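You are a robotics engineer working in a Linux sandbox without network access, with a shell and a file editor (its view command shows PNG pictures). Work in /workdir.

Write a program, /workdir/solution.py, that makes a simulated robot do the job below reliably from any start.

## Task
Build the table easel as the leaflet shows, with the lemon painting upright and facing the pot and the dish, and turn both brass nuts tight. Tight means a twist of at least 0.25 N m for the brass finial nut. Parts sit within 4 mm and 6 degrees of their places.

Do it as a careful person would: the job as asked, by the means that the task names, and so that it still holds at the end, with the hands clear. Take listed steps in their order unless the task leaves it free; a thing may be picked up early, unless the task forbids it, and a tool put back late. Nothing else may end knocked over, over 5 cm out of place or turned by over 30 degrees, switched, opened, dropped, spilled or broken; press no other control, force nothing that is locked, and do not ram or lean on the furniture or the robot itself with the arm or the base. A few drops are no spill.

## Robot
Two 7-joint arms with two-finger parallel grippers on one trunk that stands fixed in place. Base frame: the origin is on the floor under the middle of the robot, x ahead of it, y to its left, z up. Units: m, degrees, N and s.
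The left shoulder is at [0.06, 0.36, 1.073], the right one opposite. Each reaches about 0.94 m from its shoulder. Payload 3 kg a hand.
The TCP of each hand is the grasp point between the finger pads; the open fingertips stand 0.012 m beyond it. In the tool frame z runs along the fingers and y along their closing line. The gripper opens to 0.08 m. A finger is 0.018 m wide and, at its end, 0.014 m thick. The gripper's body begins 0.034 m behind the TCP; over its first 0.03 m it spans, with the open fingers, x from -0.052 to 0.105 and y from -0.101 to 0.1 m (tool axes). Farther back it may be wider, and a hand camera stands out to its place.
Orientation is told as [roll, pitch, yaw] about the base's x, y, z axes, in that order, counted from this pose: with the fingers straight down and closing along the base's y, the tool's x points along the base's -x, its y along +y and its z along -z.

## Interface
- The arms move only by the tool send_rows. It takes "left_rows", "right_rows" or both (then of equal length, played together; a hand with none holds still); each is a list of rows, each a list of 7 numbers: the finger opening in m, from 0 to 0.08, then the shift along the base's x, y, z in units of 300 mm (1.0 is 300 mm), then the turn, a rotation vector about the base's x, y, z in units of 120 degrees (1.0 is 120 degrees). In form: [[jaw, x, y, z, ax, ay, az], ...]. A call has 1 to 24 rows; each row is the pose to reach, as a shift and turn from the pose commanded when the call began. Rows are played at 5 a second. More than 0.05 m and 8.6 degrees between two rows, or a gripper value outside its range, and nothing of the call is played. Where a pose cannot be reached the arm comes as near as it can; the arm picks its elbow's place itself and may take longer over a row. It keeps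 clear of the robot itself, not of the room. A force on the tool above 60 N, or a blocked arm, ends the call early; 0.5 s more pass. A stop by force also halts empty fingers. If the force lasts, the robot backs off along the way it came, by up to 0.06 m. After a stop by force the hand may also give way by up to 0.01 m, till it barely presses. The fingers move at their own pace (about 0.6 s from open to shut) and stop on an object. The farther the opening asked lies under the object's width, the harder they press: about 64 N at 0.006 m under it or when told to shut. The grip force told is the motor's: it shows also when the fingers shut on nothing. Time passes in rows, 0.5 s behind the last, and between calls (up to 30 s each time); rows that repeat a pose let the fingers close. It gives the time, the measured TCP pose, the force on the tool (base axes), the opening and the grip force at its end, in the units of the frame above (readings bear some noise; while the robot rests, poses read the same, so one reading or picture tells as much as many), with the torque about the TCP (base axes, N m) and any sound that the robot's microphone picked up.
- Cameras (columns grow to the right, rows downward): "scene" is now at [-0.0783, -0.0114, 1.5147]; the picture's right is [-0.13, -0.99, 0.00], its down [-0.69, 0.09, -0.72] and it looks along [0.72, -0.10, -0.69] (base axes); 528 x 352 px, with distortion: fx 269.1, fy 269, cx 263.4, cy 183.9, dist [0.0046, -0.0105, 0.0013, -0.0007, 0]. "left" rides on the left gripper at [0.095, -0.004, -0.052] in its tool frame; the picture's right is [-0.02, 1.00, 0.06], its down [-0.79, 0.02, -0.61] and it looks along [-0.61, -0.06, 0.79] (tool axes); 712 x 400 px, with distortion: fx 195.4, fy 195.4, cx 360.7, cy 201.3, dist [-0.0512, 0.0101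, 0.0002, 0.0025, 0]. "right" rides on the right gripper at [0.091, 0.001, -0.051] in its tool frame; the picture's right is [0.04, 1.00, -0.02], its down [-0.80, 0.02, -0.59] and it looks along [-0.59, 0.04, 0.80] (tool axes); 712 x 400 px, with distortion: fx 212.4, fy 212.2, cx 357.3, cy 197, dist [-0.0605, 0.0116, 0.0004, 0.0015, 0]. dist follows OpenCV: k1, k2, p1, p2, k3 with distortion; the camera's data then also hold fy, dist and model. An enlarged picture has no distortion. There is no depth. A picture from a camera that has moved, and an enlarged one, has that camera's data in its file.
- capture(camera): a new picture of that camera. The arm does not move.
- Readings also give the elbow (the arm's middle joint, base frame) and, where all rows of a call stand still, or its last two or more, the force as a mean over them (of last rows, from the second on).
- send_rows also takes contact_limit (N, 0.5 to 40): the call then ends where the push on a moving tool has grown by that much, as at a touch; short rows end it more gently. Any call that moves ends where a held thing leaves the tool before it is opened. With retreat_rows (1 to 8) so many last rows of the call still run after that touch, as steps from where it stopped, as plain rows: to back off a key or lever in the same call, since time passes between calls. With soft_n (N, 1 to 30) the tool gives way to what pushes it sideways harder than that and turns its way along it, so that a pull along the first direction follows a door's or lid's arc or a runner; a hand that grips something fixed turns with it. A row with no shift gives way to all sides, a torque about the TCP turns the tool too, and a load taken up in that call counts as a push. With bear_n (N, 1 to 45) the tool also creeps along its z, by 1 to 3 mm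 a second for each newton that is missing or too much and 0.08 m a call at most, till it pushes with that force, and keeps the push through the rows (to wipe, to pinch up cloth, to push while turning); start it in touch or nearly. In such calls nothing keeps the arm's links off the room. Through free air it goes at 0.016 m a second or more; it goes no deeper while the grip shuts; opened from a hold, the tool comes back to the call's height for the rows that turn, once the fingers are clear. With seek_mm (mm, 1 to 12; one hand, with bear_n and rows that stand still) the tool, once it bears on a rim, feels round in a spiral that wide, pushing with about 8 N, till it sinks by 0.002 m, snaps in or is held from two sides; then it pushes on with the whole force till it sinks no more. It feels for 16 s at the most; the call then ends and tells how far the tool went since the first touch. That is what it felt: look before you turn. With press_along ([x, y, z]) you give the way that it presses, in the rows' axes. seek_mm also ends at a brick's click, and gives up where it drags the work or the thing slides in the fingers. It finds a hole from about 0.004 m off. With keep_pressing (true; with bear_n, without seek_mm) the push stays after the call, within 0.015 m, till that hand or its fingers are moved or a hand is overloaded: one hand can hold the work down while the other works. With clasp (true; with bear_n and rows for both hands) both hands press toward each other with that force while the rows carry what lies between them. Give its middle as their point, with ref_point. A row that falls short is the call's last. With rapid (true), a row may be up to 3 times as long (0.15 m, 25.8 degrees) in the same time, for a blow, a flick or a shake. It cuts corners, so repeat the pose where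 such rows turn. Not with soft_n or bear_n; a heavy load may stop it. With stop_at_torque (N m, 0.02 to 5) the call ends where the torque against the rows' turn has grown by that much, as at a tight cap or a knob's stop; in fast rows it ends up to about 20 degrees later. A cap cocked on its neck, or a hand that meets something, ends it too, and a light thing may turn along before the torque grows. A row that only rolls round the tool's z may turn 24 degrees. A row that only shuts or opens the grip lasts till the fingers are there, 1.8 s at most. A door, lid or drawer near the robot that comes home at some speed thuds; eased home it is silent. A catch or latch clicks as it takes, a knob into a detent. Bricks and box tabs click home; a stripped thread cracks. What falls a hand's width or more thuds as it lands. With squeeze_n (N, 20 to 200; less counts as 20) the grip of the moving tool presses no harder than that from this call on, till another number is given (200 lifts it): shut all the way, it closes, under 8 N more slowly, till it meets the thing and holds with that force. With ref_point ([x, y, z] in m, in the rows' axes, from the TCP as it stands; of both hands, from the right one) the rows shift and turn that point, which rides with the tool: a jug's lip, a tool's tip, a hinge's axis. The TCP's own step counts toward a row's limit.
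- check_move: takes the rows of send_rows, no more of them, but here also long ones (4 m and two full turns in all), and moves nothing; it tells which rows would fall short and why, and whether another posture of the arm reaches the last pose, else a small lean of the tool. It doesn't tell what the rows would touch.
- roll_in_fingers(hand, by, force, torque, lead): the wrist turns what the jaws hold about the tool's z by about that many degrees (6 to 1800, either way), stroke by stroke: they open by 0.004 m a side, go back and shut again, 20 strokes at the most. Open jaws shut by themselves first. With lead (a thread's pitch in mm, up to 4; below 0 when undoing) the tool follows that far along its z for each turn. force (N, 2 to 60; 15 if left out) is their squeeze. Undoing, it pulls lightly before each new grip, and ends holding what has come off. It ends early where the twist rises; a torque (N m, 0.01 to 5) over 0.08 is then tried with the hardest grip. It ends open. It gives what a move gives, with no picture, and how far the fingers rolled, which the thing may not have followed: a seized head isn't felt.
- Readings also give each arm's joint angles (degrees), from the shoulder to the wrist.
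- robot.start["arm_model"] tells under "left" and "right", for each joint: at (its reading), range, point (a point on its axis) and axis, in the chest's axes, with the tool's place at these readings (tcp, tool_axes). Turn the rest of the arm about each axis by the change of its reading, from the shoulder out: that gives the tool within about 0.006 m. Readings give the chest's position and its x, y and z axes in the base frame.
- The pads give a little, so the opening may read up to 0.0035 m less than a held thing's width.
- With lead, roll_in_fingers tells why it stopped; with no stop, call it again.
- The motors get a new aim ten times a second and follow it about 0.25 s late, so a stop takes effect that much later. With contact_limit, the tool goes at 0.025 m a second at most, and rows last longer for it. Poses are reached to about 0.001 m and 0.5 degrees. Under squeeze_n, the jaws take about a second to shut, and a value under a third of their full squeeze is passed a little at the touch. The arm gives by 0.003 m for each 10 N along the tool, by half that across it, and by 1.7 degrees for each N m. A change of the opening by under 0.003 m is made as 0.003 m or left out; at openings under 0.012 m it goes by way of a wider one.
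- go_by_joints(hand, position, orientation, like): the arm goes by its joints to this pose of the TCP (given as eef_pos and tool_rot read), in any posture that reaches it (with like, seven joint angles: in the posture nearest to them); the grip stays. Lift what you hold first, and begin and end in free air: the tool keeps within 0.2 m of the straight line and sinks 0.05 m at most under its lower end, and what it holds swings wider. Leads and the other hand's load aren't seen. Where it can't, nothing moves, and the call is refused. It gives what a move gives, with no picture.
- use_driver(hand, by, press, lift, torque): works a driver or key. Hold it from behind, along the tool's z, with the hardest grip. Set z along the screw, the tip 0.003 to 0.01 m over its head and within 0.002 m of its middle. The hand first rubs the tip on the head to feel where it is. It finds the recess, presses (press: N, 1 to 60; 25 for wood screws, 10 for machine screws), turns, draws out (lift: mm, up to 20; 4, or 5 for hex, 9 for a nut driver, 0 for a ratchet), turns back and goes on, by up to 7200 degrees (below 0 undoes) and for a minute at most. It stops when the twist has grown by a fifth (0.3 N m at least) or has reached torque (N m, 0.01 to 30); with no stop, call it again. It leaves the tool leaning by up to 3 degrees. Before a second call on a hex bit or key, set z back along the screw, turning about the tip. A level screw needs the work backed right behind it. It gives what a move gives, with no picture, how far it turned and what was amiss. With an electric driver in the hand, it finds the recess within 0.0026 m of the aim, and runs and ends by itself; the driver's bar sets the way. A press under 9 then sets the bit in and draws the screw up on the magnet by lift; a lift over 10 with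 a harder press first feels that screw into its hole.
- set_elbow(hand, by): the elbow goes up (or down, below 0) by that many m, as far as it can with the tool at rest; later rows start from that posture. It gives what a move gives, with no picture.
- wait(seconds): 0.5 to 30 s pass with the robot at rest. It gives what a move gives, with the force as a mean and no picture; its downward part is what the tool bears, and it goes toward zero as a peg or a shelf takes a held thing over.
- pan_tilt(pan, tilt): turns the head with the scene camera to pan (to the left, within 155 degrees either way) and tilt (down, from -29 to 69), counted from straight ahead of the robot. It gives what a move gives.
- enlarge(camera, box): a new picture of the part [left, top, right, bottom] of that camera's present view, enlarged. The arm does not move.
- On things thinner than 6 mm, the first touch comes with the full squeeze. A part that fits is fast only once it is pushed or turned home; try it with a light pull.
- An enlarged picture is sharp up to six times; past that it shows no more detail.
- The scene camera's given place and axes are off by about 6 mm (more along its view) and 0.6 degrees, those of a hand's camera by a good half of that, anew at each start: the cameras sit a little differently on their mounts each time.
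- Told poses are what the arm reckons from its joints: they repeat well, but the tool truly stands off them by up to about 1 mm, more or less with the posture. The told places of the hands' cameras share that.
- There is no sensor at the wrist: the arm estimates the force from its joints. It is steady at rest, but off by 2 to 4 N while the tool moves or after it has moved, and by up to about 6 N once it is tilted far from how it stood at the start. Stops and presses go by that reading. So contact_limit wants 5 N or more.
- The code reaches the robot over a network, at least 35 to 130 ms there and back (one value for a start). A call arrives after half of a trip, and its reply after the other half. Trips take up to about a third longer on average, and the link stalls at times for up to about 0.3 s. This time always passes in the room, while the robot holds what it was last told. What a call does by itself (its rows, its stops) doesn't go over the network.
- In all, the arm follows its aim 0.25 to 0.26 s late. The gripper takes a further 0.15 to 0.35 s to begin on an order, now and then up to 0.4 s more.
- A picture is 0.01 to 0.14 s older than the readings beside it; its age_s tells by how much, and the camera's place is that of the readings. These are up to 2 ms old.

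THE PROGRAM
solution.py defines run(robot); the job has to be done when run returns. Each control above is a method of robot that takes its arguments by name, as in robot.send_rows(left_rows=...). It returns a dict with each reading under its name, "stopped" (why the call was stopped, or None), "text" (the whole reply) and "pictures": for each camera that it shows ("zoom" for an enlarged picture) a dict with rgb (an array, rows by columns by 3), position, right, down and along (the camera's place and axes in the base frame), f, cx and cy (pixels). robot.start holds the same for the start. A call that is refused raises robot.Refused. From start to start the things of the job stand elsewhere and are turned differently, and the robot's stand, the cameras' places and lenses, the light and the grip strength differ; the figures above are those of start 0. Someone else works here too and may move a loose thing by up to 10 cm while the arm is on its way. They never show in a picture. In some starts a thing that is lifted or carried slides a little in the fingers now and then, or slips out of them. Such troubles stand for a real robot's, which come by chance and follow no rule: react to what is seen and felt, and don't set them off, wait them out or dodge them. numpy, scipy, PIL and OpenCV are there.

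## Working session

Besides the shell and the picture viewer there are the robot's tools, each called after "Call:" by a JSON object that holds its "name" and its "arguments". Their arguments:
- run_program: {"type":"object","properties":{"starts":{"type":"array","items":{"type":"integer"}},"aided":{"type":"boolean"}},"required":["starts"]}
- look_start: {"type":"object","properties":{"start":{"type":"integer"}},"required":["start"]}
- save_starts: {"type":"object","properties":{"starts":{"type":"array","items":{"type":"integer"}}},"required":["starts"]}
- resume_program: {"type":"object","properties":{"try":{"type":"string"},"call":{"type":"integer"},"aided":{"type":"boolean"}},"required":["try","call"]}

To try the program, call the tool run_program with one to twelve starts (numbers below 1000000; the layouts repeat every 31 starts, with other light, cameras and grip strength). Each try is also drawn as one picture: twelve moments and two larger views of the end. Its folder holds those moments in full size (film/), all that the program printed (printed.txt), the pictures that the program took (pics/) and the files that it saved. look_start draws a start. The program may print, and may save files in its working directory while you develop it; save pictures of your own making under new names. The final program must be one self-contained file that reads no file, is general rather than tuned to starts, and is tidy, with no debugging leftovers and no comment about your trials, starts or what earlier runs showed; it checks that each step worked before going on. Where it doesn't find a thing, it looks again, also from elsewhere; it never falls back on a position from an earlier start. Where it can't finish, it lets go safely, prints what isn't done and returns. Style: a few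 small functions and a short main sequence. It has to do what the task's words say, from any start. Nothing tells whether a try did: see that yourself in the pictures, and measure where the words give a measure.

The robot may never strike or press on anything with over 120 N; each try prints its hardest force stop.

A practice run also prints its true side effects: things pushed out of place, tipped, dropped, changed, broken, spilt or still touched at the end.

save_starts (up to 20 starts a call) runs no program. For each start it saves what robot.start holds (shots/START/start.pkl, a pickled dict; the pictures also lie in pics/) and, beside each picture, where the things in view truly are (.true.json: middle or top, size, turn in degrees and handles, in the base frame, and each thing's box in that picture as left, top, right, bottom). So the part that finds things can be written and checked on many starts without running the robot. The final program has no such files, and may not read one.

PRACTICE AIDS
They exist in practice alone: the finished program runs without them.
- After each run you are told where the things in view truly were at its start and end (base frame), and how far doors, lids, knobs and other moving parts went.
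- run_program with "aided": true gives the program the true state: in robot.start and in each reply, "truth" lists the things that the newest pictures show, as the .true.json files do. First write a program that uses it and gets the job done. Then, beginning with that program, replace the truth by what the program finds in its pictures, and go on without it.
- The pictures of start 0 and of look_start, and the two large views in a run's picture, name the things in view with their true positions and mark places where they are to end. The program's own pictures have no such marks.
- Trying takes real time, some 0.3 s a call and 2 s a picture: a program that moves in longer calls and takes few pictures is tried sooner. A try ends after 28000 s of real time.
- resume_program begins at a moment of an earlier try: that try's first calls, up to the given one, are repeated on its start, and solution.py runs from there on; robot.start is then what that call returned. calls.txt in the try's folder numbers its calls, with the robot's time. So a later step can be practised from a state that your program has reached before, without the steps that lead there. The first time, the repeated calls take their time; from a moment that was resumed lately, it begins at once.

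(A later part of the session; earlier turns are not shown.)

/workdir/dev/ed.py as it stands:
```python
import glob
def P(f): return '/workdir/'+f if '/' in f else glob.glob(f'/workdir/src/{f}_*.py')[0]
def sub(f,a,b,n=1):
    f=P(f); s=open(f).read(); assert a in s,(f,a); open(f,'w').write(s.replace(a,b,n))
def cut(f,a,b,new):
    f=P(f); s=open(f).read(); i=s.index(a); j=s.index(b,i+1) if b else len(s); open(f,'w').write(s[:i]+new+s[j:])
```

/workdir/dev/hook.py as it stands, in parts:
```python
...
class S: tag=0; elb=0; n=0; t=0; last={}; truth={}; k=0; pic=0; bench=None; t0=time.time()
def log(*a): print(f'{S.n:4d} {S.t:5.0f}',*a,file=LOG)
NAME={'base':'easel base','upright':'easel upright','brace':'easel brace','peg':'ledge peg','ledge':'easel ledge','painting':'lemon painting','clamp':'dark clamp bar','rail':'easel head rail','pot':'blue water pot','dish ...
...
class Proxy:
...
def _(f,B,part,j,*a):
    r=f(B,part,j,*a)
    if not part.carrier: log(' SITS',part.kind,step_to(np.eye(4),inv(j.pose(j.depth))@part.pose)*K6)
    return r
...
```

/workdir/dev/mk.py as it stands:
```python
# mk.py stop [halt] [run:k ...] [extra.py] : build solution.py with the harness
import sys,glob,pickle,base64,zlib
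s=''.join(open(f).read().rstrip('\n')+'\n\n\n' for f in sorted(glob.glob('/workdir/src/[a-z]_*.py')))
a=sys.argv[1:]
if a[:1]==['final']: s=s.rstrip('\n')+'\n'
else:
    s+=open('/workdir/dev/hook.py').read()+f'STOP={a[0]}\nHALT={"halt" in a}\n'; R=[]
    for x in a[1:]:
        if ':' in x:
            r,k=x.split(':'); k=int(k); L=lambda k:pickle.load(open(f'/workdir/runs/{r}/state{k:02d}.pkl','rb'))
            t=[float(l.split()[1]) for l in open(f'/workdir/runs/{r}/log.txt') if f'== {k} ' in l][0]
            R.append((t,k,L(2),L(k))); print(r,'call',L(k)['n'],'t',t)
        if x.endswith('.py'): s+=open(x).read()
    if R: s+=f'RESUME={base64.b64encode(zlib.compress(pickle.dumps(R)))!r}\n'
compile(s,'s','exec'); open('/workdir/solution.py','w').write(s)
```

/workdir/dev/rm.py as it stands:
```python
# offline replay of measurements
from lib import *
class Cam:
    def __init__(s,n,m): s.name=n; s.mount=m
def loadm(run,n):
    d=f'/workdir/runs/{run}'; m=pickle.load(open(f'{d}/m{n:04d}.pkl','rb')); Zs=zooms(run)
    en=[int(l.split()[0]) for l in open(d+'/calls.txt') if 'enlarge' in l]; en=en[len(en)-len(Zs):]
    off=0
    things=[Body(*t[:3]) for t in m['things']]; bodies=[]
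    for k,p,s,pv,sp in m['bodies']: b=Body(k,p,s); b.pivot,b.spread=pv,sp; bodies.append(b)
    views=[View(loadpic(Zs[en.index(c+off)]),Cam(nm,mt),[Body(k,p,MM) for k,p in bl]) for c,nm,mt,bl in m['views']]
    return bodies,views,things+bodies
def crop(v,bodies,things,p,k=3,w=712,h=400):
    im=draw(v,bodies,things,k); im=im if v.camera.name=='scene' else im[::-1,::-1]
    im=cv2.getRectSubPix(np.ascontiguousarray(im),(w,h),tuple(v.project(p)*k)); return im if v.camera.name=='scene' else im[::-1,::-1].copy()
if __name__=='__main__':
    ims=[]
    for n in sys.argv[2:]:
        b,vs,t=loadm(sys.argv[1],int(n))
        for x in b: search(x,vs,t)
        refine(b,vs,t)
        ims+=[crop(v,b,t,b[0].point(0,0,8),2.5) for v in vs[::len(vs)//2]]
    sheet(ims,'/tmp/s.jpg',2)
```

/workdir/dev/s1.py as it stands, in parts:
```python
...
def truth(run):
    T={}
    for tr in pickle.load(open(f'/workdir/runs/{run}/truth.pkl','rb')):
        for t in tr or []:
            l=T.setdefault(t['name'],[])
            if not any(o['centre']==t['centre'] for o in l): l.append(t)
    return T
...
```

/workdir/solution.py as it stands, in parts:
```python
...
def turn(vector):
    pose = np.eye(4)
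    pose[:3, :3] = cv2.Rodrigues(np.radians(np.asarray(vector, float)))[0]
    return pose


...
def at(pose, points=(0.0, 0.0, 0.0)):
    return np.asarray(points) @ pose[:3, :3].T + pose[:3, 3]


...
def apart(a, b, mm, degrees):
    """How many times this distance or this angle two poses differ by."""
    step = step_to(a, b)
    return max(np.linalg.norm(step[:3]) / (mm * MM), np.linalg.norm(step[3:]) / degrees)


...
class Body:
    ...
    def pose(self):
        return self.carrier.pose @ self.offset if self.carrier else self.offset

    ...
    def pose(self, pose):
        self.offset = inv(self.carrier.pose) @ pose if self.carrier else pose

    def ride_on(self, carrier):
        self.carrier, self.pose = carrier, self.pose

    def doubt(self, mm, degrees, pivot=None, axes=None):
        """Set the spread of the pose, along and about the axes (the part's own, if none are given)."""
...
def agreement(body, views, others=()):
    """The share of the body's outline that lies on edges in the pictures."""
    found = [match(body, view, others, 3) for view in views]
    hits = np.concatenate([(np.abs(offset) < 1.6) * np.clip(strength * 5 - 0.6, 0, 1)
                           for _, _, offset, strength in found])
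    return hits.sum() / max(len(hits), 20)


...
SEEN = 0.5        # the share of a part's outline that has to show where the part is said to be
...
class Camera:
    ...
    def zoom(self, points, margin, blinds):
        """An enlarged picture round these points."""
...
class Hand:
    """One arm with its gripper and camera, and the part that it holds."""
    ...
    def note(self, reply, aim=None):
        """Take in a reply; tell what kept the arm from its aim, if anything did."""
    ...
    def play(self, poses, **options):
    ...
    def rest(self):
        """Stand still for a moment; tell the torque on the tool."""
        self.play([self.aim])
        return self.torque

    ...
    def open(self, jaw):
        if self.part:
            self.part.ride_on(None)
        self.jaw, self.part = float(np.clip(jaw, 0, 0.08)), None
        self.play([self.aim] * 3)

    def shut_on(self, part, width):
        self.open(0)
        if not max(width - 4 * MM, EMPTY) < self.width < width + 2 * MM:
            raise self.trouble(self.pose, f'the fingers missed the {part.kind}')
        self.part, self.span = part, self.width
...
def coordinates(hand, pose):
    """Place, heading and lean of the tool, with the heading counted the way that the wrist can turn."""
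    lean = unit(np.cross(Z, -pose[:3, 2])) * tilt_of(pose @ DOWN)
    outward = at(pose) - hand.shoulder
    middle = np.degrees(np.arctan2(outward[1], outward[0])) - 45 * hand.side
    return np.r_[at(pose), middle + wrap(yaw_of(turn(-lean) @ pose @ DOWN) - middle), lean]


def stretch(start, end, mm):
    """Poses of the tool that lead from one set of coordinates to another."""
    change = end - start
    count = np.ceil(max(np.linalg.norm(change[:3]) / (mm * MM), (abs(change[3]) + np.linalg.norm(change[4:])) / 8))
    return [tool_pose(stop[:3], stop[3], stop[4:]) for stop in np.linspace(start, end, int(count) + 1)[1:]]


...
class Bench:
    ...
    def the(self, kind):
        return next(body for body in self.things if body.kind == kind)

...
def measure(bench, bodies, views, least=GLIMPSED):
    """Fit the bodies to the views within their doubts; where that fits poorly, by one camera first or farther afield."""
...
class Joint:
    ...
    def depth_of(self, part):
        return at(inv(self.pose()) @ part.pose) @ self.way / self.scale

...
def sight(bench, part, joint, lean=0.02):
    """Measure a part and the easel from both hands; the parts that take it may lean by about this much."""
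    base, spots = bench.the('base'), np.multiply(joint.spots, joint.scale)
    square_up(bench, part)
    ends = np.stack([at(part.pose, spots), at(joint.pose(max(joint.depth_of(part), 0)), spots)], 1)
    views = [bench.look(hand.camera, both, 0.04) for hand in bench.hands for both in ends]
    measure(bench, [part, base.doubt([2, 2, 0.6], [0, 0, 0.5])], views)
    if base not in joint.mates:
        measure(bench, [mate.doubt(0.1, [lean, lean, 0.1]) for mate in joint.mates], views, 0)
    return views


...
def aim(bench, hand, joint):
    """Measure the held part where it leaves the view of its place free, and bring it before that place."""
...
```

```bash
cd /workdir && cat src/h_bench.py src/i_handle.py
```

```text
# ---------------------------------------------------------------- what is where

AREA = rect(0.62, 1.16, 0.74, 0.02)    # what the arms can reach of the table
HALVES = [rect(0.55, 0.62, 0.75, y) for y in (0.28, -0.26)]
KIT = ['rack', 'painting', 'ledge', 'clamp', 'rail', 'upright', 'upright', 'brace', 'brace',
       'dish', 'pot', 'nut', 'nut', 'peg', 'peg']
IN_RACK = {'upright': (27.5, 33, 5), 'brace': (27.5, -25, 30)}
IN_STAND = 4
TOPPLED = {'upright': [X * 90], 'brace': [Y * 90, Y * -90], 'nut': [X * 90], 'pot': [X * 90]}


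class Bench:
    """The robot's hands and cameras, and all that is known of the table and the things on it."""

    def __init__(self, robot):
        self.hands = left, right = [Hand(robot, name) for name in ('left', 'right')]
        left.other, right.other = right, left
        robot.pan_tilt(pan=0, tilt=43)
        self.head = Camera(robot, 'scene')
        self.things, self.missing, self.fitted = [], [], {}
        self.level, self.scale = 0.74, 0.965 * MM

    def the(self, kind):
        return next(body for body in self.things if body.kind == kind)

    def besides(self, *bodies):
        return [body for body in self.things if body not in bodies]

    def easel(self):
        return [self.the('base'), *self.fitted.values()]

    def loose(self):
        return [body for body in self.besides(*self.easel()) if body.kind in KIT and not body.carrier]

    def lose(self, *bodies):
        self.things = self.besides(*bodies)
        self.fitted = {step: body for step, body in self.fitted.items() if body not in bodies}
        self.missing += [body.kind for body in bodies]

    def on_table(self, kind, toppled=(0, 0, 0)):
        body = Body(kind, turn(toppled), self.scale)
        return body.copy(shift(0, 0, self.level - body.corners()[:, 2].min()) @ body.pose)

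    def way(self, hand, goal):
        return route(hand, goal, self.besides(hand.part))

    def travel(self, hand, goal):
        """Take a hand to a pose; the other one backs off from its home if it is in the way."""
        if apart(hand.aim, goal, 1, 1) < 1:
            return
        legs, other = self.way(hand, goal), hand.other
        if not legs and apart(other.aim, other.home, 5, 5) < 1:
            other.swing(other.retreat)
            legs = self.way(hand, goal)
        if not legs:
            raise hand.trouble(goal, 'there is no clear way')
        hand.follow(legs[0])
        for leg in legs[1:-1]:
            for pose in reversed(leg[::-4]):
                hand.swing(pose)
        hand.follow(legs[-1])

    def go_home(self):
        for hand in sorted(self.hands, key=lambda hand: not self.way(hand, hand.home)):
            self.travel(hand, hand.home)
            if not hand.part and hand.jaw < 0.08:
                hand.open(0.08)

    def look(self, camera, points, margin=0.015):
        blinds = [body for hand in self.hands for body in hand.bodies()[:2 if hand.camera is camera else 4]]
        return camera.zoom(points, margin, blinds)

    def look_round(self):
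        """Views of the whole table, more of them each time."""
        def halves(camera):
            return [self.look(camera, np.c_[half, [self.level] * 4], 0) for half in HALVES]

        self.go_home()
        views = halves(self.head)
        yield views
        views = views + [view for hand in self.hands for view in halves(hand.camera)]
        yield views
        for hand in self.hands:
            self.travel(hand, tool_pose([0.7, 0.25 * hand.side, 1.18], -90 * hand.side, X * 10 * hand.side))
            views = views + halves(hand.camera)
            self.travel(hand, hand.home)
        yield views


def guesses(bench, kind, views):
    """Where a thing may be, batch by batch: in the rack, then on the table or the base, standing or toppled."""
    if kind in IN_RACK and 'rack' not in bench.missing:
        seats = [bench.the('rack').frame(*np.multiply(IN_RACK[kind], [x, y, 1])) for x in (-1, 1) for y in (-1, 1)]
        yield [Body(kind, seat @ turn(Z * angle), bench.scale) for seat in seats for angle in (0, 180)]
    base = bench.the('base')
    for toppled in (0 * Z, *TOPPLED.get(kind, ())):
        model = bench.on_table(kind, toppled)
        yield candidates(model.copy(model.frame(0, 0, IN_STAND * (kind == 'painting'))), views, AREA, 150)
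        yield candidates(model.copy(shift(0, 0, base.point()[2] - bench.level) @ model.pose), views, base.corners()[:, :2], 20)


def find(bench, kind, views):
    """Add a missing thing where the views show it."""
    def has_room(body):
        solid = [other for other in bench.things if other.kind not in ('stand', 'leaflet')
                 and not (other.kind == 'rack' and kind in IN_RACK)]
        return clear([body], solid, -2 * MM) and all(np.linalg.norm(body.middle() - other.middle()) > 0.015 for other in solid)

    body, score = None, 0
    for batch in guesses(bench, kind, views):
        best = best_of(list(itertools.islice(filter(has_room, batch), 8)), views, bench.things)
        body, score = max((body, score), best, key=lambda each: each[1])
        if score > SURE:
            break
    if score > SEEN:
        if kind == 'upright':
            orient_upright(body, views, bench.things)
        if kind == 'painting':
            bench.things = [thing for thing in bench.things if thing.kind != 'stand']
            orient_painting(body, views, bench.things)
            bench.things.append(Body('stand', body.frame(0, 0, -IN_STAND), bench.scale))
        bench.things.append(body)
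        bench.missing.remove(kind)


def find_base(bench, views):
    """Find the base in each view, and from that the kit's scale, the table's height and how the cameras sit."""
    model, from_head = bench.on_table('base'), [view for view in views if view.camera is bench.head]
    base, _ = best_of(candidates(model, from_head, AREA, 8, 3), from_head, (), [12, 12, 40], 2)
    for view in views:
        register(view, base.doubt(16, [0.3, 0.3, 1]))
    refine([base.doubt(30, [0, 0, 2])], [view for view in views if agreement(base, [view]) > 0.7], (), True)
    for view in views:
        view.pose = view.told @ view.camera.mount
    if agreement(base, views) < 0.7:
        raise Trouble('the base is not to be seen')
    bench.things, bench.scale, bench.level = [base], base.scale, base.corners()[:, 2].min()


def find_room(bench, views):
    """Find the table by its near right corner, and the leaflet by its foot."""
    model = Body('table', shift(0, 0, bench.level), MM)
    ahead = [body for body in candidates(model, views, rect(0.3, 0.5, 0.5, -0.42), 40, 3) if body.pose[0, 0] > 0.9]
    table, _ = best_of(ahead[:4], views, (), [3, 3, 0], 1)
    leaflet = candidates(Body('leaflet', model.pose, MM), views, rect(0.2, 0.5, *table.point(460, 600)[:2]), 1, 2)[0]
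    leaflet.pose = leaflet.pose @ turn(Z * (0 if leaflet.pose[0, 1] > 0 else 180))
    bench.things += [table, leaflet]


def free_spots(bench, near, radius, avoid):
    """Bare places on the table for a thing of this radius, the roomy and near ones first."""
    spots = np.array([(x, y, bench.level) for x in np.arange(0.48, 0.82, 0.02) for y in np.arange(-0.5, 0.5, 0.02)])
    spots = spots[bench.the('table').local(spots)[:, :2].min(1) * MM > radius + 0.015]
    hulls = [cv2.convexHull(body.corners()[:, :2].astype(np.float32)) for body in avoid if body.kind != 'table']
    room = np.array([min(-cv2.pointPolygonTest(hull, spot[:2], True) for hull in hulls) for spot in spots]) - radius
    merit = np.minimum(room, 0.05) - 0.1 * np.linalg.norm(spots - near, axis=1) - 0.1 * spots[:, 0]
    chosen = []
    for index in np.argsort(-merit):
        if room[index] > 0.008 and all(np.linalg.norm(spots[index] - spot) > 0.07 for spot in chosen):
            chosen.append(spots[index])
    return chosen


def touch_table(bench):
    """The table's height, as the shut fingertips feel it."""
    spot = free_spots(bench, np.array([0.55, 0, bench.level]), 0.02, bench.things)[0]
    hand = bench.hands[int(spot[1] < 0)]
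    site = Site(shift(*spot), bench.things)
    poses = [tool_pose(spot + 0.03 * Z, heading * hand.side) for heading in range(0, -180, -30)]
    above = max(poses, key=lambda pose: site.allows(hand, pose, 0, 0.02))
    hand.jaw = 0
    bench.travel(hand, above)
    if not hand.feel(shift(0, 0, -0.045) @ above):
        raise Trouble('the table is not to be felt')
    level = at(hand.pose, TIP * Z)[2]
    hand.move(above @ BACK)
    return level


def survey(bench):
    """Find everything, and settle the heights and the cameras' mounts."""
    bench.go_home()
    for hand in bench.hands:
        hand.seat_camera()
    *_, views = bench.look_round()
    find_base(bench, views)
    find_room(bench, views)
    bench.missing = list(KIT)
    for kind in KIT:
        find(bench, kind, views)
    rise = touch_table(bench) - bench.level
    bench.level += rise
    for each in (*views, *bench.things):
        each.pose = shift(0, 0, rise) @ each.pose
    parts = [bench.the('base').doubt([3, 3, 0], [0, 0, 2]), *(standing(body, 3) for body in bench.loose())]
    refine(parts, views, bench.things, True, (5, 3, 2))
    bench.scale = parts[0].scale


def review(bench):
    """Look over the table, and search from more sides for what is missing or no longer where it was."""
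    base = bench.the('base')
    for views in bench.look_round():
        search(base.doubt([3, 3, 0], [0, 0, 1]), views, bench.things)
        refine([base], views, bench.things)
        gone = [body for body in (base, *bench.loose()) if agreement(body, views, bench.things) < SEEN]
        if not gone and not bench.missing:
            return
    if base in gone:
        base.pose = best_of([base.copy(), *candidates(base, views, AREA, 8, 2)], views, (), [4, 4, 0])[0].pose
        gone.remove(base)
    bench.lose(*gone)
    for kind in sorted(bench.missing, key=KIT.index):
        find(bench, kind, views)


# ---------------------------------------------------------------- handling parts

def place(things, poses):
    for thing, pose in zip(things, poses):
        thing.pose = pose


def measure(bench, bodies, views, least=GLIMPSED):
    """Fit the bodies to the views within their doubts; where that fits poorly, by one camera first or farther afield."""
    by_camera = [list(group) for _, group in itertools.groupby(views, lambda view: view.camera)]
    plans = [(views, 1), *((group, 1) for group in by_camera if group != views), (views, 2), (views, 3)]
    for body in bodies:
        movable = [body, *views]
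        start, fits = [each.pose for each in movable], []
        for guides, leeway in plans:
            place(movable, start)
            search(body, guides, bench.things, leeway)
            refine([body], views, bench.things, radii=(6, 4, 3))
            fits.append((agreement(body, views, bench.things) - 0.04 * leeway, [each.pose for each in movable]))
            if fits[-1][0] > CRISP:
                break
        place(movable, max(fits, key=lambda each: each[0])[1])
    refine(bodies, views, bench.things, radii=(4, 3, 2))
    for body in bodies:
        if agreement(body, views, bench.things) < least:
            raise Trouble(f'the {body.kind} is not where it should be')


def held(hand, slack=1.0):
    """The hand's part, doubted by as much as it may have slid between the pads."""
    return hand.part.doubt(np.multiply([3, 1, 3.5], slack), np.multiply([0.4, 3, 0.4], slack), at(hand.pose), hand.pose)


def widest_jaw(bench, hand, tool, part):
    """The opening that leaves the fingers as much room toward the part as toward its neighbours."""
    width = width_of(part, inv(part.pose) @ tool)
    for room in (0.01, 0.007, 0.005, 0.003):
        if clear(hand.bodies(tool, width + 3 * room)[:2], bench.besides(part), HAIR):
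            return min(width + 2 * room, 0.08)
    return width + 0.004


def close_in(hand, part, grip):
    """Bring the open fingers round a part and shut them; where there is little to grip, go down to touch first."""
    tool = part.pose @ grip
    if hand.feel(tool) and apart(hand.pose, tool, 3, 3) > 1:
        raise hand.trouble(tool, f'the fingers met something on their way to the {part.kind}')
    if part.kind in ('base', 'peg'):
        hand.feel(shift(0, 0, -0.008) @ tool, 6)
        hand.ease_up()
    hand.shut_on(part, width_of(part, grip))


def take(bench, hand, part, grip):
    """Look at a part again from close by, and shut the fingers on it."""
    bench.travel(hand.other, hand.other.home)
    hand.jaw = 0.08
    bench.travel(hand, part.pose @ grip @ BACK)
    measure(bench, [standing(part, [4, 4, 0])], [bench.look(hand.camera, part.corners(), 0.025)], SEEN)
    tool = part.pose @ grip
    hand.jaw = widest_jaw(bench, hand, tool, part)
    hand.follow(between(hand.aim, tool @ BACK, 10, 5) + [tool @ BACK] * 3)
    close_in(hand, part, grip)


def lift(bench, part, hold):
    """Take a part up; the pads centre it between them."""
    hand, part.pose = hold.hand, hold.pose
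    take(bench, hand, part, hold.grip)
    hand.move(LIFT @ hand.aim, 4)
    part.offset = shift(0, -at(inv(hand.pose), part.middle())[1]) @ part.offset


def let_go(bench, hand):
    hand.ease_up()
    hand.open(widest_jaw(bench, hand, hand.pose, hand.part) if hand.part else hand.width + 0.008)
    hand.move(hand.aim @ BACK, 8)


def set_down(bench, hand, pose):
    """Stand the held part on the table."""
    part = hand.part
    bench.travel(hand, LIFT @ pose @ hand.grip)
    measure(bench, [held(hand)], [bench.look(camera, part.corners(), 0.025) for camera in (hand.camera, bench.head)], 0)
    hand.move(shift(0, 0, 0.02) @ pose @ hand.grip)
    if not hand.feel(shift(0, 0, -0.015) @ pose @ hand.grip) or part.point()[2] > pose[2, 3] + 0.012:
        hand.move(LIFT @ hand.aim)
        raise Trouble(f'the {part.kind} did not meet the table')
    part.pose = shift(0, 0, pose[2, 3] - part.point()[2]) @ part.pose
    let_go(bench, hand)


def bare_sites(bench, part, near, avoid=()):
    """Places where a part can stand on the table: for each spot, in each direction."""
    model = bench.on_table(part.kind)
    radius = np.linalg.norm(model.corners()[:, :2], axis=1).max()
    for spot in free_spots(bench, near, radius, [*bench.besides(part), *avoid])[:12]:
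        yield [Site(upright_at([*spot[:2], 0], yaw) @ model.pose, bench.besides(part), ALIKE[part.kind]) for yaw in ROUND]


def park(bench, hand):
    """Stand the held part on the table, wherever its grip allows."""
    bench.travel(hand.other, hand.other.home)
    for sites in bare_sites(bench, hand.part, at(hand.pose)):
        for site in sorted(sites, key=lambda site: hand.strain(site.poses[0] @ hand.grip)):
            tool = site.poses[0] @ hand.grip
            if site.allows(hand, shift(0, 0, 0.003) @ tool, hand.width, 6 * MM) and bench.way(hand, LIFT @ tool):
                return set_down(bench, hand, site.poses[0])
    raise Trouble(f'there is no room to put the {hand.part.kind} down')


def site_of(bench, part):
    return Site(part.pose, bench.besides(part), ALIKE[part.kind])


def put_aside(bench, part, near, avoid=(), next_hold=None):
    """Move a part to a bare place on the table, turned so that it is easy to take up again; tell if that can be done."""
    source, grips = site_of(bench, part), grips_of(part)
    for sites in bare_sites(bench, part, near, avoid):
        plans = []
        for yaw, site in zip(ROUND, sites):
            now = best_hold(bench.hands, part, grips, site, source)
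            later = next_hold(site) if now and next_hold else now
            if later:
                plans.append((now.cost + later.cost, yaw, now, site.poses[0]))
        if plans:
            _, _, hold, pose = min(plans)
            lift(bench, part, hold)
            set_down(bench, hold.hand, pose)
            return True
    return False


def clear_lane(bench, lane, parts):
    for part in parts:
        if not clear(lane, [part], 0.009) and not put_aside(bench, part, part.point(), lane):
            raise Trouble(f'the {part.kind} is in the way, and no hand can take it')


def lane_to(bench, goal, strain, obstacles, riders, spared):
    """The base, step by step, on a clear way to an easy stance near the goal, its riders off what is to be spared."""
    base, table = bench.the('base'), bench.the('table')
    offsets = itertools.product(np.arange(-2, 6) * 0.015, np.arange(-10, 13) * 0.015, range(-40, 25, 8))
    ends = [(np.linalg.norm([2 * x, y, 0.003 * angle]), moved(goal, np.array([x, y, 0, 0, 0, angle]))) for x, y, angle in offsets]
    shares = np.linspace(0, 1, 19)[1:]
    for _, end in sorted(ends, key=lambda each: each[0] + 0.05 * strain(each[1])):
        step = step_to(base.pose, end) * [1, 1, 0, 0, 0, 1]
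        there = [body.copy(moved(body.pose, step, base.point())) for body in (base, *riders)]
        if table.local(at(end))[0] > 65 and clear(there[:1], obstacles, 0.007) and clear(there[1:], spared, 0.01):
            for timing in itertools.product((shares, (2 * shares).clip(0, 1), (2 * shares - 1).clip(0)), repeat=3):
                lane = [base.copy(moved(base.pose, step * [x, y, 0, 0, 0, angle])) for x, y, angle in zip(*timing)]
                if clear(lane, obstacles, 0.004):
                    return lane
    raise Trouble('there is no room to slide the base')


def slide_base(bench, goal, strain=lambda pose: 0, riders=(), spared=()):
    """Clear a lane, and slide the base along it by the wood between its recesses."""
    base = bench.the('base')
    small = [body for body in bench.loose() if body.kind in ('peg', 'nut', 'pot', 'dish') and body not in spared]
    fixed = bench.besides(bench.the('table'), bench.the('leaflet'), *bench.easel(), *small)
    lane = lane_to(bench, goal, strain, fixed, riders, spared)
    path = [body.pose for body in lane]
    clear_lane(bench, lane, small)
    around = bench.besides(*bench.easel())
    hold = best_hold(bench.hands, base, grips_of(base), site_of(bench, base), Site(path[-1], around))
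    if not hold:
        raise Trouble('no hand can take the base')
    _, hand, grip, _ = hold
    take(bench, hand, base, grip)
    level = [hand.aim, *(moved(hand.aim, step_to(hand.aim, pose @ grip) * [1, 1, 0, 0, 0, 1]) for pose in path)]
    stops = [level[0], *(UNWEIGHT @ pose for pose in level), level[-1]]
    hand.follow([pose for a, b in zip(stops, stops[1:]) for pose in between(a, b, 6, 2)], contact_limit=25)
    let_go(bench, hand)
    review(bench)
    if apart(base.pose, path[-1], 10, 5) > 1:
        raise Trouble('the base did not follow the hand')


def easy_hold(bench, part, obstacles, lean=60):
    site = Site(part.pose, obstacles)
    grips = grips_of(part, lambda grip: tilt_of(part.pose @ grip @ DOWN) < lean)
    return best_hold(bench.hands, part, grips, site, site)


def room_for(hand, tool, jaw=0.08, way=LIFT):
    """The room that an arm takes as it comes to a pose and leaves it."""
    return [body for pose in (tool, tool @ BACK, way @ tool, LIFT @ LIFT @ tool) for body in hand.bodies(pose, jaw)]


def make_room(bench, part):
    """Slide the easel out of the way of the hand that is to take a part."""
    hold = easy_hold(bench, part, bench.besides(part, *bench.easel()))
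    if not hold:
        raise Trouble(f'no hand can take the {part.kind} as it lies')
    slide_base(bench, bench.the('base').pose, riders=bench.easel(), spared=[part, *room_for(hold.hand, part.pose @ hold.grip)])


def pull_rack(bench):
    """Draw the rack a little nearer by one of the braces in it."""
    rack = bench.the('rack')
    inside = [body for body in bench.loose() if body.kind in IN_RACK and body.nears(rack, 0)]
    for brace in (body for body in inside if body.kind == 'brace'):
        site = site_of(bench, brace)
        hold = best_hold(bench.hands, brace, grips_of(brace), site, site)
        if hold:
            _, hand, grip, _ = hold
            pull = shift(*unit((hand.shoulder - rack.point()) * [1, 1, 0]) * 0.035)
            clear_lane(bench, [rack.copy(pull @ rack.pose)], [body for body in bench.loose() if body not in (rack, *inside)])
            take(bench, hand, brace, grip)
            hand.move(pull @ hand.aim, 3, contact_limit=15)
            let_go(bench, hand)
            for body in {rack, *inside} - {brace}:
                body.pose = pull @ body.pose
            return
```

```bash
cd /workdir && cat dev/lg.sh; dev/lg.sh 042_start134 590 790 260; ls runs/042_start134 | tail -30
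```

```text
#!/bin/bash
# lg.sh run from to [width]
awk -v a=$2 -v b=$3 '$1>=a && $1<=b' /workdir/runs/$1/log.txt | sed -E 's/ +/ /g; s/-0\. /0 /g; s/0\. /0 /g; s/\[ /[/g; s/ \]/]/g; s/^ ?([0-9]+) [0-9]+/\1/' | cut -c1-${4:-150}
599 meas | peg [2.5 -1. 0.3 -0.4 -1. -0.1] a84,100T[0.2 -0.7 0.3]t0
602 meas | peg [0 0 -0.3 0 0.1 0.1] a72,95T[0.1 -0.5 0.3]t1 | bas [0.9 -0.4 -0.8 0 0 -0.3] a97,96T[1.1 -0.8 0]t0
602 meas | upr [0 0 -0.1 0 0 0] a98,100T[0.6 -1. -0.8]t0
609 feel left False short [0 -0.3 0.2] F [0.9, 0.9, 1.8]
610 grip left upright 14.9/14.9 [-0.3 8.8 179.8] [-193.7 2.3 9.9 0] 36.5
613 meas | peg [-0.1 0 1.2 0 -0.2 0] a2,86T[1. -1.5 0.5]t1 | bas [-0.8 -0.1 -0.6 0 0 0] a93,95T[-0.7 -0.9 0.2]t0
613 meas | upr [0 -0.1 -0.1 0.1 0 0] a62,92T[-1.1 -0.2 -0.5]t1
615 line [0 -0.1 0.1]
616 > send_rows the right tool went since the first touch: [0.0043, -0.0034, 0.0011] | stopped in row 3 (right hand): it sank and bears again, or is held from two sides
617 feel right False short [6.3 -2.4 0.2] F [-15.3, 0.8, 1.1]
618 advance peg from [1.5 8.3 1.1 -0.1 -0.1 1.1] to 19 got 11.8
624 feel right True short [17.7 -10.5 1.5] F [-0.8, -1.0, 1.3]
632 meas | peg [2.5 -0.6 0 -0.8 -1.8 -0.9] a56,88T[-2.9 0.4 0.6]t2 | bas [4.6 -1.3 -0.3 0 0 -0.4] a95,100T[-0.1 -1.2 0.5]t0
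632 meas | upr [0.2 0 0 0 0 0] a91,90T[0 -0.6 -0.1]t0
632 SITS peg [0 -2.8 -0.3 2. -0.3 -0.6]
632 !! TROUBLE the peg does not sit in its place ['<module>', 'run', 'attempt', 'fit']
632 free_hands
652 meas | peg [9.1 -1.7 -0.7 -0.1 -1.2 -0.3] a95,92T[0 0.2 0.5]t2 | bas [0.6 0.5 0 0 0 -0.1] a94,90T[0.3 -0.6 0.8]t0
652 meas | upr [0 0 0 0 0 -0.] a91,89T[0.2 -0.1 0.2]t0
652 SITS peg [0 0 -0.7 1.2 0.2 -0.2]
666 feel left False short [0.4 0 -0.5] F [0.0, 0.0, 0.0]
667 grip left upright 14.9/14.9 [0 -0.3 186.] [-194.2 1.1 4.8 0] 35.7
673 feel right False short [11.7 -9.2 1.] F [-26.5, 6.2, -0.1]
681 meas | peg [5.3 -0.5 -0.3 -1.3 -0.3 0.8] a58,83T[-2.7 0.7 0.8]t1 | bas [9. -1.8 -0.3 0 0 0.9] a97,100T[-0.7 -0.4 0.5]t0
681 meas | upr [0.1 0.1 0 0 0 0.1] a95,90T[0.4 -0.2 -0.1]t0
681 SITS peg [0 -2.9 -0.1 0.6 -1.2 -0.2]
681 !! TROUBLE the peg does not sit in its place ['<module>', 'run', 'attempt', 'fit']
681 free_hands
701 meas | peg [9.6 -1.8 -0.4 -0.2 -0.3 -0.3] a94,92T[0.8 0.2 0.7]t1 | bas [1. 0.3 0 0 0 0] a93,87T[0.2 -0.3 0.8]t0
701 meas | upr [0 0 0 0 0 -0.] a94,85T[0.9 0 0.2]t0
701 SITS peg [0 0.1 -0.4 0.3 -0.1 -0.2]
715 feel left False short [0 0.5 -0.4] F [-0.6, 1.9, 2.4]
716 grip left upright 14.9/14.9 [0.4 0.1 186.3] [-193.1 1.1 4.8 0] 35.8
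722 feel right False short [15.4 -10.6 1.3] F [-36.9, 6.2, -0.9]
730 meas | peg [-0.7 0.9 0.8 -0.3 0.9 0.3] a0,57T[-10.1 3.2 1.9]t1 | bas [8.8 -2.3 -0.2 0 0 -0.4] a82,100T[-0.1 -0.5 0.6]t0
730 meas | upr [-0.1 0 0.1 0 0 -0.1] a75,90T[0.1 -0.5 0]t0
730 SITS peg [-1. -10.4 1. -0.8 -0.5 0.7]
730 !! TROUBLE the peg does not sit in its place ['<module>', 'run', 'attempt', 'fit']
730 free_hands
750 meas | peg [9.3 -1.8 -0.1 -0.3 -0.3 -0.1] a94,94T[0.4 0 1.1]t1 | bas [0.7 0.4 0.4 0 0 -0.1] a94,90T[0.5 -0.2 1.2]t0
750 meas | upr [0 0 0 0 0 -0.] a95,88T[0.6 -0.1 0.5]t0
750 SITS peg [0.1 0.1 -0.4 0.4 -0.3 0]
764 feel left False short [0.1 0 0.3] F [0.1, 0.4, 1.2]
765 grip left upright 14.9/14.9 [0 0 186.4] [-193.5 1.2 5. 0] 36.2
771 feel right False short [10.6 -7.2 2.] F [-24.7, 5.5, -0.2]
779 meas | peg [0.3 1.5 0.5 -1. -0.2 0.2] a0,45T[-12.4 3.7 2.]t1 | bas [12.8 -3.1 -0.6 0 0 0.5] a87,100T[-0.8 -0.3 0.2]t0
779 meas | upr [0 -0.1 0.2 0 0 0.1] a82,95T[-0.2 0.1 -0.2]t0
779 SITS peg [-1.7 -12.6 1.2 0.4 -0.9 -0.5]
779 !! TROUBLE the peg does not sit in its place ['<module>', 'run', 'attempt', 'fit']
779 == 9 free_hands real 1200 cpu 59
m0681b.jpg
m0681b.pkl
m0701.jpg
m0701.pkl
m0701b.jpg
m0701b.pkl
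m0730.jpg
m0730.pkl
m0730b.jpg
m0730b.pkl
m0750.jpg
m0750.pkl
m0750b.jpg
m0750b.pkl
m0779.jpg
m0779.pkl
m0779b.jpg
m0779b.pkl
pics
printed.txt
solution.py
state01.pkl
state02.pkl
state03.pkl
state04.pkl
state05.pkl
state06.pkl
state07.pkl
state08.pkl
state09.pkl
```

```bash
cd /workdir/dev && cat a1.py xlib.py | head -60; grep -n "TIGHT\|roll_in\|== 1[3-6]\|grip.*nut" ../runs/042_start129/log.txt | cut -c1-260; grep -n "TIGHT\|roll_in\|== 1[3-6]\|grip.*nut" ../runs/042_start125/log.txt | cut -c1-260
```

```text
from rm import *
def arms(run):
    f=open(f'/workdir/runs/{run}/arm.pkl','rb'); A={}
    while True:
        try: n,o=pickle.load(f); A[n]=o
        except EOFError: return A
if __name__=='__main__':
    b,vs,t=loadm('025_start16',281); v=vs[1]
    arm=v.blinds[4:]; v.blinds=[]
    up=[x for x in t if x.kind=='upright']
    im=draw(v,[arm[2],arm[3],*up],[],2)
    cv2.imwrite('/tmp/s.jpg',im)
    A=arms('025_start16')
    for n in (279,282,283): print({k:v for k,v in A[n].items() if k.startswith('right')})
    print([[min(a.clearance(u),u.clearance(a)) for a in arm] for u in up],[u.point(0,0,217) for u in up])
    st=pickle.load(open('/workdir/shots/0/start.pkl','rb')); print(st['arm_model']['right'])
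def mid(robot,blob):
    m=pickle.loads(zlib.decompress(base64.b64decode(blob))); B=Bench(robot)
    B.things=[Body(k,p,s) for k,p,s,*_ in m['things']+m['bodies']]; B.scale=B.the('base').scale; B.level=B.the('base').corners()[:,2].min()
    for _,n,mt,_ in m['views']: B.hands[n=='right'].camera.mount=mt
    return B
def show(h,tag=''):
    l=S.last;n=h.name; log(tag,at(h.pose)*1000,'F',l[n+'_ft_force'],'T',l[n+'_torque'],'w',l[n+'_width'])
def tr(B,*kinds):
    B.hands[0].robot.capture(camera='left')
    for k in kinds: log('   truth',k,[(t['centre'],t['yaw'],t.get('tilt')) for t in S.truth.get(NAME[k],[])])
78: 384   512  grip right nut 21.5/22.5 [-0.2  0.4 14.6] [-1.3  0.1 -0.   0. ] 34.2
187: 835  1144 == 13 fit rail 0 real 1347 cpu 64
200: 892  1212 == 14 fit nut -1 real 1427 cpu 67
203: 916  1246  grip left nut 21.7/22.5 [ 0.1 -0.5 14. ] [-59.9   0.   -0.2   0. ] 34.1
215: 953  1354    > roll_in_fingers fingers rolled: 1030.0 | strokes: 7
216: 954  1440    > roll_in_fingers fingers rolled: 997.0 | strokes: 9 | stopped: it turns too hard, or the strokes slip, at about 0.39 N m
217: 969  1453  grip left nut 21.7/22.5 [-0.4 -0.2 13.9] [-91.3  -0.2  -0.1   0. ] 34.3
218: 992  1470  TIGHT 0.25 104 -180.0
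219:1007  1486  grip left nut 22.0/22.5 [-0.6 -0.5 13.7] [-91.4  -0.2  -0.1   0. ] 34.3
220:1030  1503  TIGHT 0.16 104 177.0
221:1045  1518  grip left nut 22.0/22.5 [-0.1 -0.5 13.6] [-91.3   0.1  -0.    0. ] 34.1
222:1068  1536  TIGHT 0.24 104 175.0
230:1101  1584  grip left nut 22.0/22.5 [-0.4 -0.3 14.3] [-96.5  -0.5  -0.2   0. ] 34.1
233:1109  1628    > roll_in_fingers fingers rolled: 84.0 | strokes: 4 | stopped: it turns too hard, or the strokes slip, at about 0.43 N m
234:1124  1640  grip left nut 22.0/22.5 [-0.8 -0.5 14.1] [-96.4   0.1   0.1  -0. ] 33.9
235:1147  1658  TIGHT 0.16 104 172.0
236:1162  1674  grip left nut 22.0/22.5 [-0.9 -0.1 14.1] [-96.6   0.2   0.1  -0. ] 34.1
237:1185  1691  TIGHT 0.16 104 170.0
238:1200  1707  grip left nut 21.7/22.5 [-0.9 -0.3 13.7] [-96.4  -0.2   0.    0. ] 34.3
239:1223  1724  TIGHT 0.27 104 168.0
243:1229  1730 == 15 fit nut 1 real 2926 cpu 73
246:1256  1770  grip right nut 21.5/22.5 [-0.6  0.  14.1] [29.9 -0.   0.1  0. ] 33.8
258:1286  1869    > roll_in_fingers fingers rolled: 1030.0 | strokes: 7
259:1287  1931    > roll_in_fingers fingers rolled: 900.0 | strokes: 6
260:1288  1967    > roll_in_fingers fingers rolled: 74.0 | strokes: 4 | stopped: it turns too hard, or the strokes slip, at about 0.41 N m
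261:1303  1981  grip right nut 21.2/22.5 [ 0.7 -0.2 14.8] [57.9  0.1 -0.1  0. ] 34.3
262:1326  1998  TIGHT 0.15 105 -158.0
263:1341  2014  grip right nut 21.2/22.5 [ 1.   0.1 14.9] [57.8 -0.3 -0.1  0. ] 33.4
264:1364  2031  TIGHT 0.16 105 -160.0
265:1379  2046  grip right nut 21.2/22.5 [ 0.9  0.  14.5] [57.9 -0.2 -0.3  0. ] 34.2
266:1402  2065  TIGHT 0.03 105 -162.0
274:1432  2104  grip right nut 21.5/22.5 [ 0.5 -0.2 14.1] [61.7 -0.6 -0.3  0. ] 33.9
277:1442  2146    > roll_in_fingers fingers rolled: 39.0 | strokes: 4 | stopped: it turns too hard, or the strokes slip, at about 0.41 N m
278:1457  2159  grip right nut 22.0/22.5 [-0.2  0.2 14.2] [62.3  0.1 -0.   0. ] 34.2
279:1480  2176  TIGHT 0.19 105 -171.0
280:1495  2191  grip right nut 22.0/22.5 [-0.5  0.4 13.9] [62.2 -0.1 -0.   0. ] 34.1
281:1518  2208  TIGHT 0.14 104 -174.0
282:1533  2224  grip right nut 22.0/22.5 [-0.4  0.3 13.9] [62.1 -0.1  0.   0. ] 33.8
283:1556  2241  TIGHT 0.07 104 -176.0
291:1586  2279  grip right nut 22.0/22.5 [-0.1 -0.3 13.8] [59.2  0.1 -0.3  0. ] 34.7
294:1596  2320    > roll_in_fingers fingers rolled: 49.0 | strokes: 4 | stopped: it turns too hard, or the strokes slip, at about 0.41 N m
295:1611  2333  grip right nut 22.0/22.5 [-0.1 -0.3 13.7] [59.2  0.1 -0.1  0. ] 34.4
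296:1634  2350  TIGHT 0.13 104 -178.0
297:1649  2366  grip right nut 21.7/22.5 [-0.1 -0.4 13.7] [59.1  0.1  0.1 -0. ] 34.1
298:1672  2383  TIGHT 0.23 105 180.0
299:1687  2398  grip right nut 21.7/22.5 [ 0.2 -0.6 13.6] [59.4  0.1  0.1 -0. ] 34.3
300:1710  2415  TIGHT 0.09 104 178.0
308:1740  2453  grip right nut 21.7/22.5 [-0.3  0.2 14.2] [59.2 -0.5 -0.8  0. ] 34.2
311:1750  2498    > roll_in_fingers fingers rolled: 101.0 | strokes: 4 | stopped: it turns too hard, or the strokes slip, at about 0.43 N m
312:1765  2512  grip right nut 21.7/22.5 [-0.1  0.3 14.1] [59.2  0.2 -0.1  0. ] 33.7
313:1788  2529  TIGHT 0.22 104 176.0
314:1803  2545  grip right nut 21.5/22.5 [-0.2  0.1 14.4] [59.4 -0.1 -0.2  0. ] 33.8
315:1826  2562  TIGHT 0.31 104 175.0
316:1841  2578  grip right nut 21.5/22.5 [-0.  -0.1 14.5] [59.2 -0.1 -0.2  0. ] 34.4
317:1864  2594  TIGHT 0.11 104 173.0
321:1870  2601 == 16 slide_base real 5395 cpu 81
10:  64    80  grip right nut 21.4/22.7 [ 0.4 -0.3 14.7] [45.8  0.1  0.  -0. ] 65.2
190: 816  1108 == 13 fit rail 0 real 1330 cpu 66
203: 873  1176 == 14 fit nut -1 real 1404 cpu 69
207: 894  1207  grip right nut 21.4/22.7 [ 0.1  0.  14.1] [29.1  0.1 -0.   0. ] 65.4
212: 919  1245  grip left nut 21.4/22.7 [-0.2 -0.4 14.4] [-89.7   0.2  -0.1   0. ] 65.5
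224: 955  1358    > roll_in_fingers fingers rolled: 1090.0 | strokes: 7
225: 956  1421    > roll_in_fingers fingers rolled: 900.0 | strokes: 6
226: 957  1463    > roll_in_fingers fingers rolled: 201.0 | strokes: 5 | stopped: it turns too hard, or the strokes slip, at about 0.62 N m
227: 972  1477  grip left nut 21.8/22.8 [-0.4  0.1 13.8] [-43.2   0.1   0.1  -0. ] 64.9
228: 977  1480  TIGHT 0.58 14 -114.0
232: 983  1487 == 15 fit nut 1 real 2201 cpu 74
235:1006  1519  grip right nut 21.8/22.7 [-0.3  0.3 14.1] [43.7 -0.1  0.   0. ] 65.5
247:1039  1625    > roll_in_fingers fingers rolled: 1030.0 | strokes: 7
248:1040  1687    > roll_in_fingers fingers rolled: 900.0 | strokes: 6
249:1041  1738    > roll_in_fingers fingers rolled: 242.0 | strokes: 6 | stopped: it turns too hard, or the strokes slip, at about 0.40 N m
250:1056  1753  grip right nut 21.4/22.8 [ 0.4 -0.4 14. ] [47.8 -0.1 -0.   0. ] 65.1
251:1061  1757  TIGHT 0.57 14 -115.0
255:1067  1763 == 16 slide_base real 2957 cpu 77
```

```bash
cd /workdir/dev && python - <<'E'
from ed import *
sub('j','''    measure(bench, [part, base.doubt([2, 2, 0.6], [0, 0, 0.5])], views)''','''    measure(bench, [base.doubt([2, 2, 0.6], [0, 0, 0.5]), part], views)''')
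sub('j','''    part.ride_on(None)
    part.pose = joint.pose(joint.depth - play / 2)
    with suppress(Trouble):
        views = sight(bench, part.doubt(1.5 + abs(joint.way) * play / 3, 0.7), joint)
        return (max(agreement(part, [view], bench.things) for view in views) > SEEN
                and apart(part.pose, joint.pose(joint.depth_of(part)), 3 + bool(play), 5) < 1)
    return False
''','''    part.ride_on(bench.the('base'))
    part.pose = joint.pose(joint.depth - play / 2)
    try:
        views = sight(bench, part.doubt(1.5 + abs(joint.way) * play / 3, 0.7), joint)
    except Trouble:
        return False
    finally:
        part.ride_on(None)
    return (max(agreement(part, [view], bench.things) for view in views) > SEEN
            and apart(part.pose, joint.pose(joint.depth_of(part)), 3 + bool(play), 5) < 1)
''')
s=open('hook.py').read().replace("if not part.carrier: log(' SITS'","if part.carrier not in B.hands: log(' SITS'"); open('hook.py','w').write(s)
E
cat > /tmp/x.py <<'E'
def run(robot):
    R=Proxy(robot); h=Hand(R,'left'); h.jaw=h.width
    def yaw():
        h.camera.zoom(at(h.pose),.03,()); T=S.truth.get(NAME['nut']); t=min(T,key=lambda t:np.linalg.norm(at(h.pose)-t['centre'])); return t
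    def T(n=8):
        x=[h.rest()[2] for _ in range(n)]; return f'{np.mean(x):.2f}±{np.std(x):.2f}'
    def hd(): return round(coordinates(h,h.pose)[3],1)
    def rot(d,step=8,**k):
        n=int(np.ceil(abs(d)/step)); return h.play([h.aim@turn(Z*d*(i+1)/n) for i in range(n)],**k)
    def back():
        h.open(0.034); h.play(stretch(coordinates(h,h.aim),np.r_[at(h.aim),H0,0,0,0],5) or [h.aim])
    try:
        H0=-50; log(yaw(),hd())
        h.open(0.034); log('base',T(12)); back(); log('after back',T(12)); rot(10); log('after fwd',T(12)); rot(40); log('fwd 50',T(12)); rot(50); log('fwd 100',T(12)); back(); log('after back',T(12))
        log('waits',[R.wait(seconds=2)['left_torque'][2] for _ in range(6)])
        h.open(0); G=S.last['left_grasp_force']; log('shut',G,T(),yaw()['yaw'])
        for i in range(18):
            rot(1.5); t=h.torque[2]; log('step',hd(),t,T(5),yaw()['yaw'])
            if h.torque[2]>1.1: break
        R.wait(seconds=10); log('held',T(),yaw()['yaw']); h.open(0.034); log('open',T(12),yaw()['yaw'])
        if G<45:
            for name,fn in (('fast24',lambda:rot(96,24)),('mid8',lambda:rot(96,8)),('slow2',lambda:rot(96,2)),('slow1',lambda:rot(96,1))):
                back(); h.open(0); a=fn(); t=h.torque[2]; x=T(6); h.open(0.034); log(name,a,t,x,'open',T(8),yaw()['yaw'])
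            for lim in (0.2,0.3,0.4,0.5):
                back(); h.open(0); a=rot(48,2,stop_at_torque=lim); log('stopat',lim,a,hd(),h.torque[2],yaw()['yaw'])
            back(); h.note(R.roll_in_fingers(hand='left',by=360,force=60,torque=0.3,lead=1.0)); log('roll',yaw()['yaw'])
        H0=-120; back(); log('base',T(12)); h.open(0)
        for i in range(16):
            rot(-3); t=h.torque[2]; log('undo',hd(),t,T(4),yaw()['yaw'])
    except Exception: log('!! CRASH',traceback.format_exc())
E
python mk.py 99; cat xlib.py /tmp/x.py >> ../solution.py
```

```text
(no output)
```

Call:
{"name": "resume_program", "arguments": {"try": "042_start129", "call": 954, "aided": true}}

```text
start 129: the program ran to its end; ended at 1868 s after 467 calls; force stops 0; side effects: easel clamp is still touched; easel nut is still touched; picture: runs/043_start129/film.png
truly, at the start (base frame, m): easel base middle [0.675, 0.11, 0.75], turned -76.0 degrees; easel upright middle [0.777, -0.045, 0.846], turned 78.0 degrees; easel brace middle [0.722, -0.034, 0.781], turned -102.0 degrees; ledge peg middle [0.608, -0.041, 0.742], turned -111.0 degrees; easel upright middle [0.766, -0.098, 0.846], turned 78.0 degrees; easel brace middle [0.712, -0.087, 0.781], turned -102.0 degrees; ledge peg middle [0.646, -0.149, 0.742], turned 179.0 degrees; easel ledge middle [0.744, 0.367, 0.746], turned 9.0 degrees; lemon painting middle [0.576, 0.35, 0.784], turned 124.0 degrees; dark clamp bar middle [0.75, 0.278, 0.745], turned 12.0 degrees; easel head rail middle [0.751, 0.424, 0.744], turned 4.0 degrees; blue water pot middle [0.754, -0.166, 0.757], turned -7.0 degrees; white paint dish middle [0.752, -0.267, 0.747], turned 7.0 degrees; brass finial nut middle [0.612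, -0.111, 0.744], turned -80.0 degrees; brass finial nut middle [0.684, -0.268, 0.744], turned -87.0 degrees; slotted block middle [0.576, 0.35, 0.748], turned -56.0 degrees
truly, at the end (base frame, m): easel base middle [0.609, 0.036, 0.75], turned -122.0 degrees; easel upright middle [0.592, -0.037, 0.846], turned 58.0 degrees; easel brace middle [0.621, -0.055, 0.777], turned -122.0 degrees; ledge peg middle [0.663, 0.088, 0.812], turned -123.0 degrees; easel upright middle [0.667, 0.085, 0.846], turned 57.0 degrees; easel brace middle [0.696, 0.066, 0.777], turned -122.0 degrees; ledge peg middle [0.587, -0.034, 0.812], turned -122.0 degrees; easel ledge middle [0.63, 0.024, 0.823], turned -122.0 degrees; lemon painting middle [0.631, 0.025, 0.862], turned -122.0 degrees; dark clamp bar middle [0.629, 0.024, 0.907], turned -122.0 degrees; easel head rail middle [0.63, 0.025, 0.935], turned -121.0 degrees; blue water pot middle [0.754, -0.166, 0.757], turned -7.0 degrees; white paint dish middle [0.752, -0.267, 0.747], turned 7.0 degrees; brass finial nut middle [0.667, 0.085, 0.948], turned -180.0 degrees; brass finial nut middle [0.684, -0.268, 0.744], turned -87.0 degrees; parts block middle [0.74, -0.065, 0.752], turned -102.0 degrees
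```

Call:
{"name": "resume_program", "arguments": {"try": "042_start125", "call": 957, "aided": true}}

```text
start 125: the program ran to its end; ended at 1749 s after 359 calls; force stops 0; side effects: easel clamp is still touched; easel nut is still touched; picture: runs/044_start125/film.png
truly, at the start (base frame, m): easel base middle [0.741, 0.011, 0.752], turned -101.0 degrees; easel upright middle [0.803, -0.167, 0.849], turned 107.0 degrees; easel brace middle [0.75, -0.183, 0.782], turned -73.0 degrees; ledge peg middle [0.63, -0.239, 0.743], turned 161.0 degrees; easel upright middle [0.819, -0.219, 0.849], turned 107.0 degrees; easel brace middle [0.765, -0.235, 0.782], turned -73.0 degrees; ledge peg middle [0.583, -0.199, 0.743], turned -75.0 degrees; easel ledge middle [0.803, 0.219, 0.747], turned 170.0 degrees; lemon painting middle [0.605, 0.224, 0.785], turned 94.0 degrees; dark clamp bar middle [0.796, 0.145, 0.746], turned 163.0 degrees; easel head rail middle [0.764, 0.339, 0.745], turned -4.0 degrees; blue water pot middle [0.687, -0.327, 0.758], turned -9.0 degrees; white paint dish middle [0.887, -0.286, 0.748], turned 3.0 degrees; brass finial nut middle [0.599, -0.078, 0.745], turned -107.0 degrees; brass finial nut middle [0.69, -0.377, 0.745], turned -88.0 degrees; slotted block middle [0.605, 0.224, 0.749], turned -86.0 degrees
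truly, at the end (base frame, m): easel base middle [0.65, -0.022, 0.752], turned -103.0 degrees; easel upright middle [0.689, 0.043, 0.849], turned 76.0 degrees; easel brace middle [0.724, 0.035, 0.778], turned -103.0 degrees; ledge peg middle [0.652, -0.096, 0.814], turned -103.0 degrees; easel upright middle [0.657, -0.097, 0.849], turned -103.0 degrees; easel brace middle [0.691, -0.105, 0.778], turned -103.0 degrees; ledge peg middle [0.684, 0.044, 0.814], turned -104.0 degrees; easel ledge middle [0.673, -0.027, 0.825], turned 77.0 degrees; lemon painting middle [0.674, -0.026, 0.865], turned -103.0 degrees; dark clamp bar middle [0.673, -0.027, 0.91], turned -103.0 degrees; easel head rail middle [0.674, -0.027, 0.939], turned -102.0 degrees; blue water pot middle [0.687, -0.327, 0.758], turned -9.0 degrees; brass finial nut middle [0.689, 0.043, 0.951], turned -76.0 degrees; parts block middle [0.78, -0.202, 0.753], turned -73.0 degrees; slotted block middle [0.605, 0.224, 0.749], turned -86.0 degrees; leaflet middle [1.045, 0.23, 0.872], turned -97.0 degrees
```

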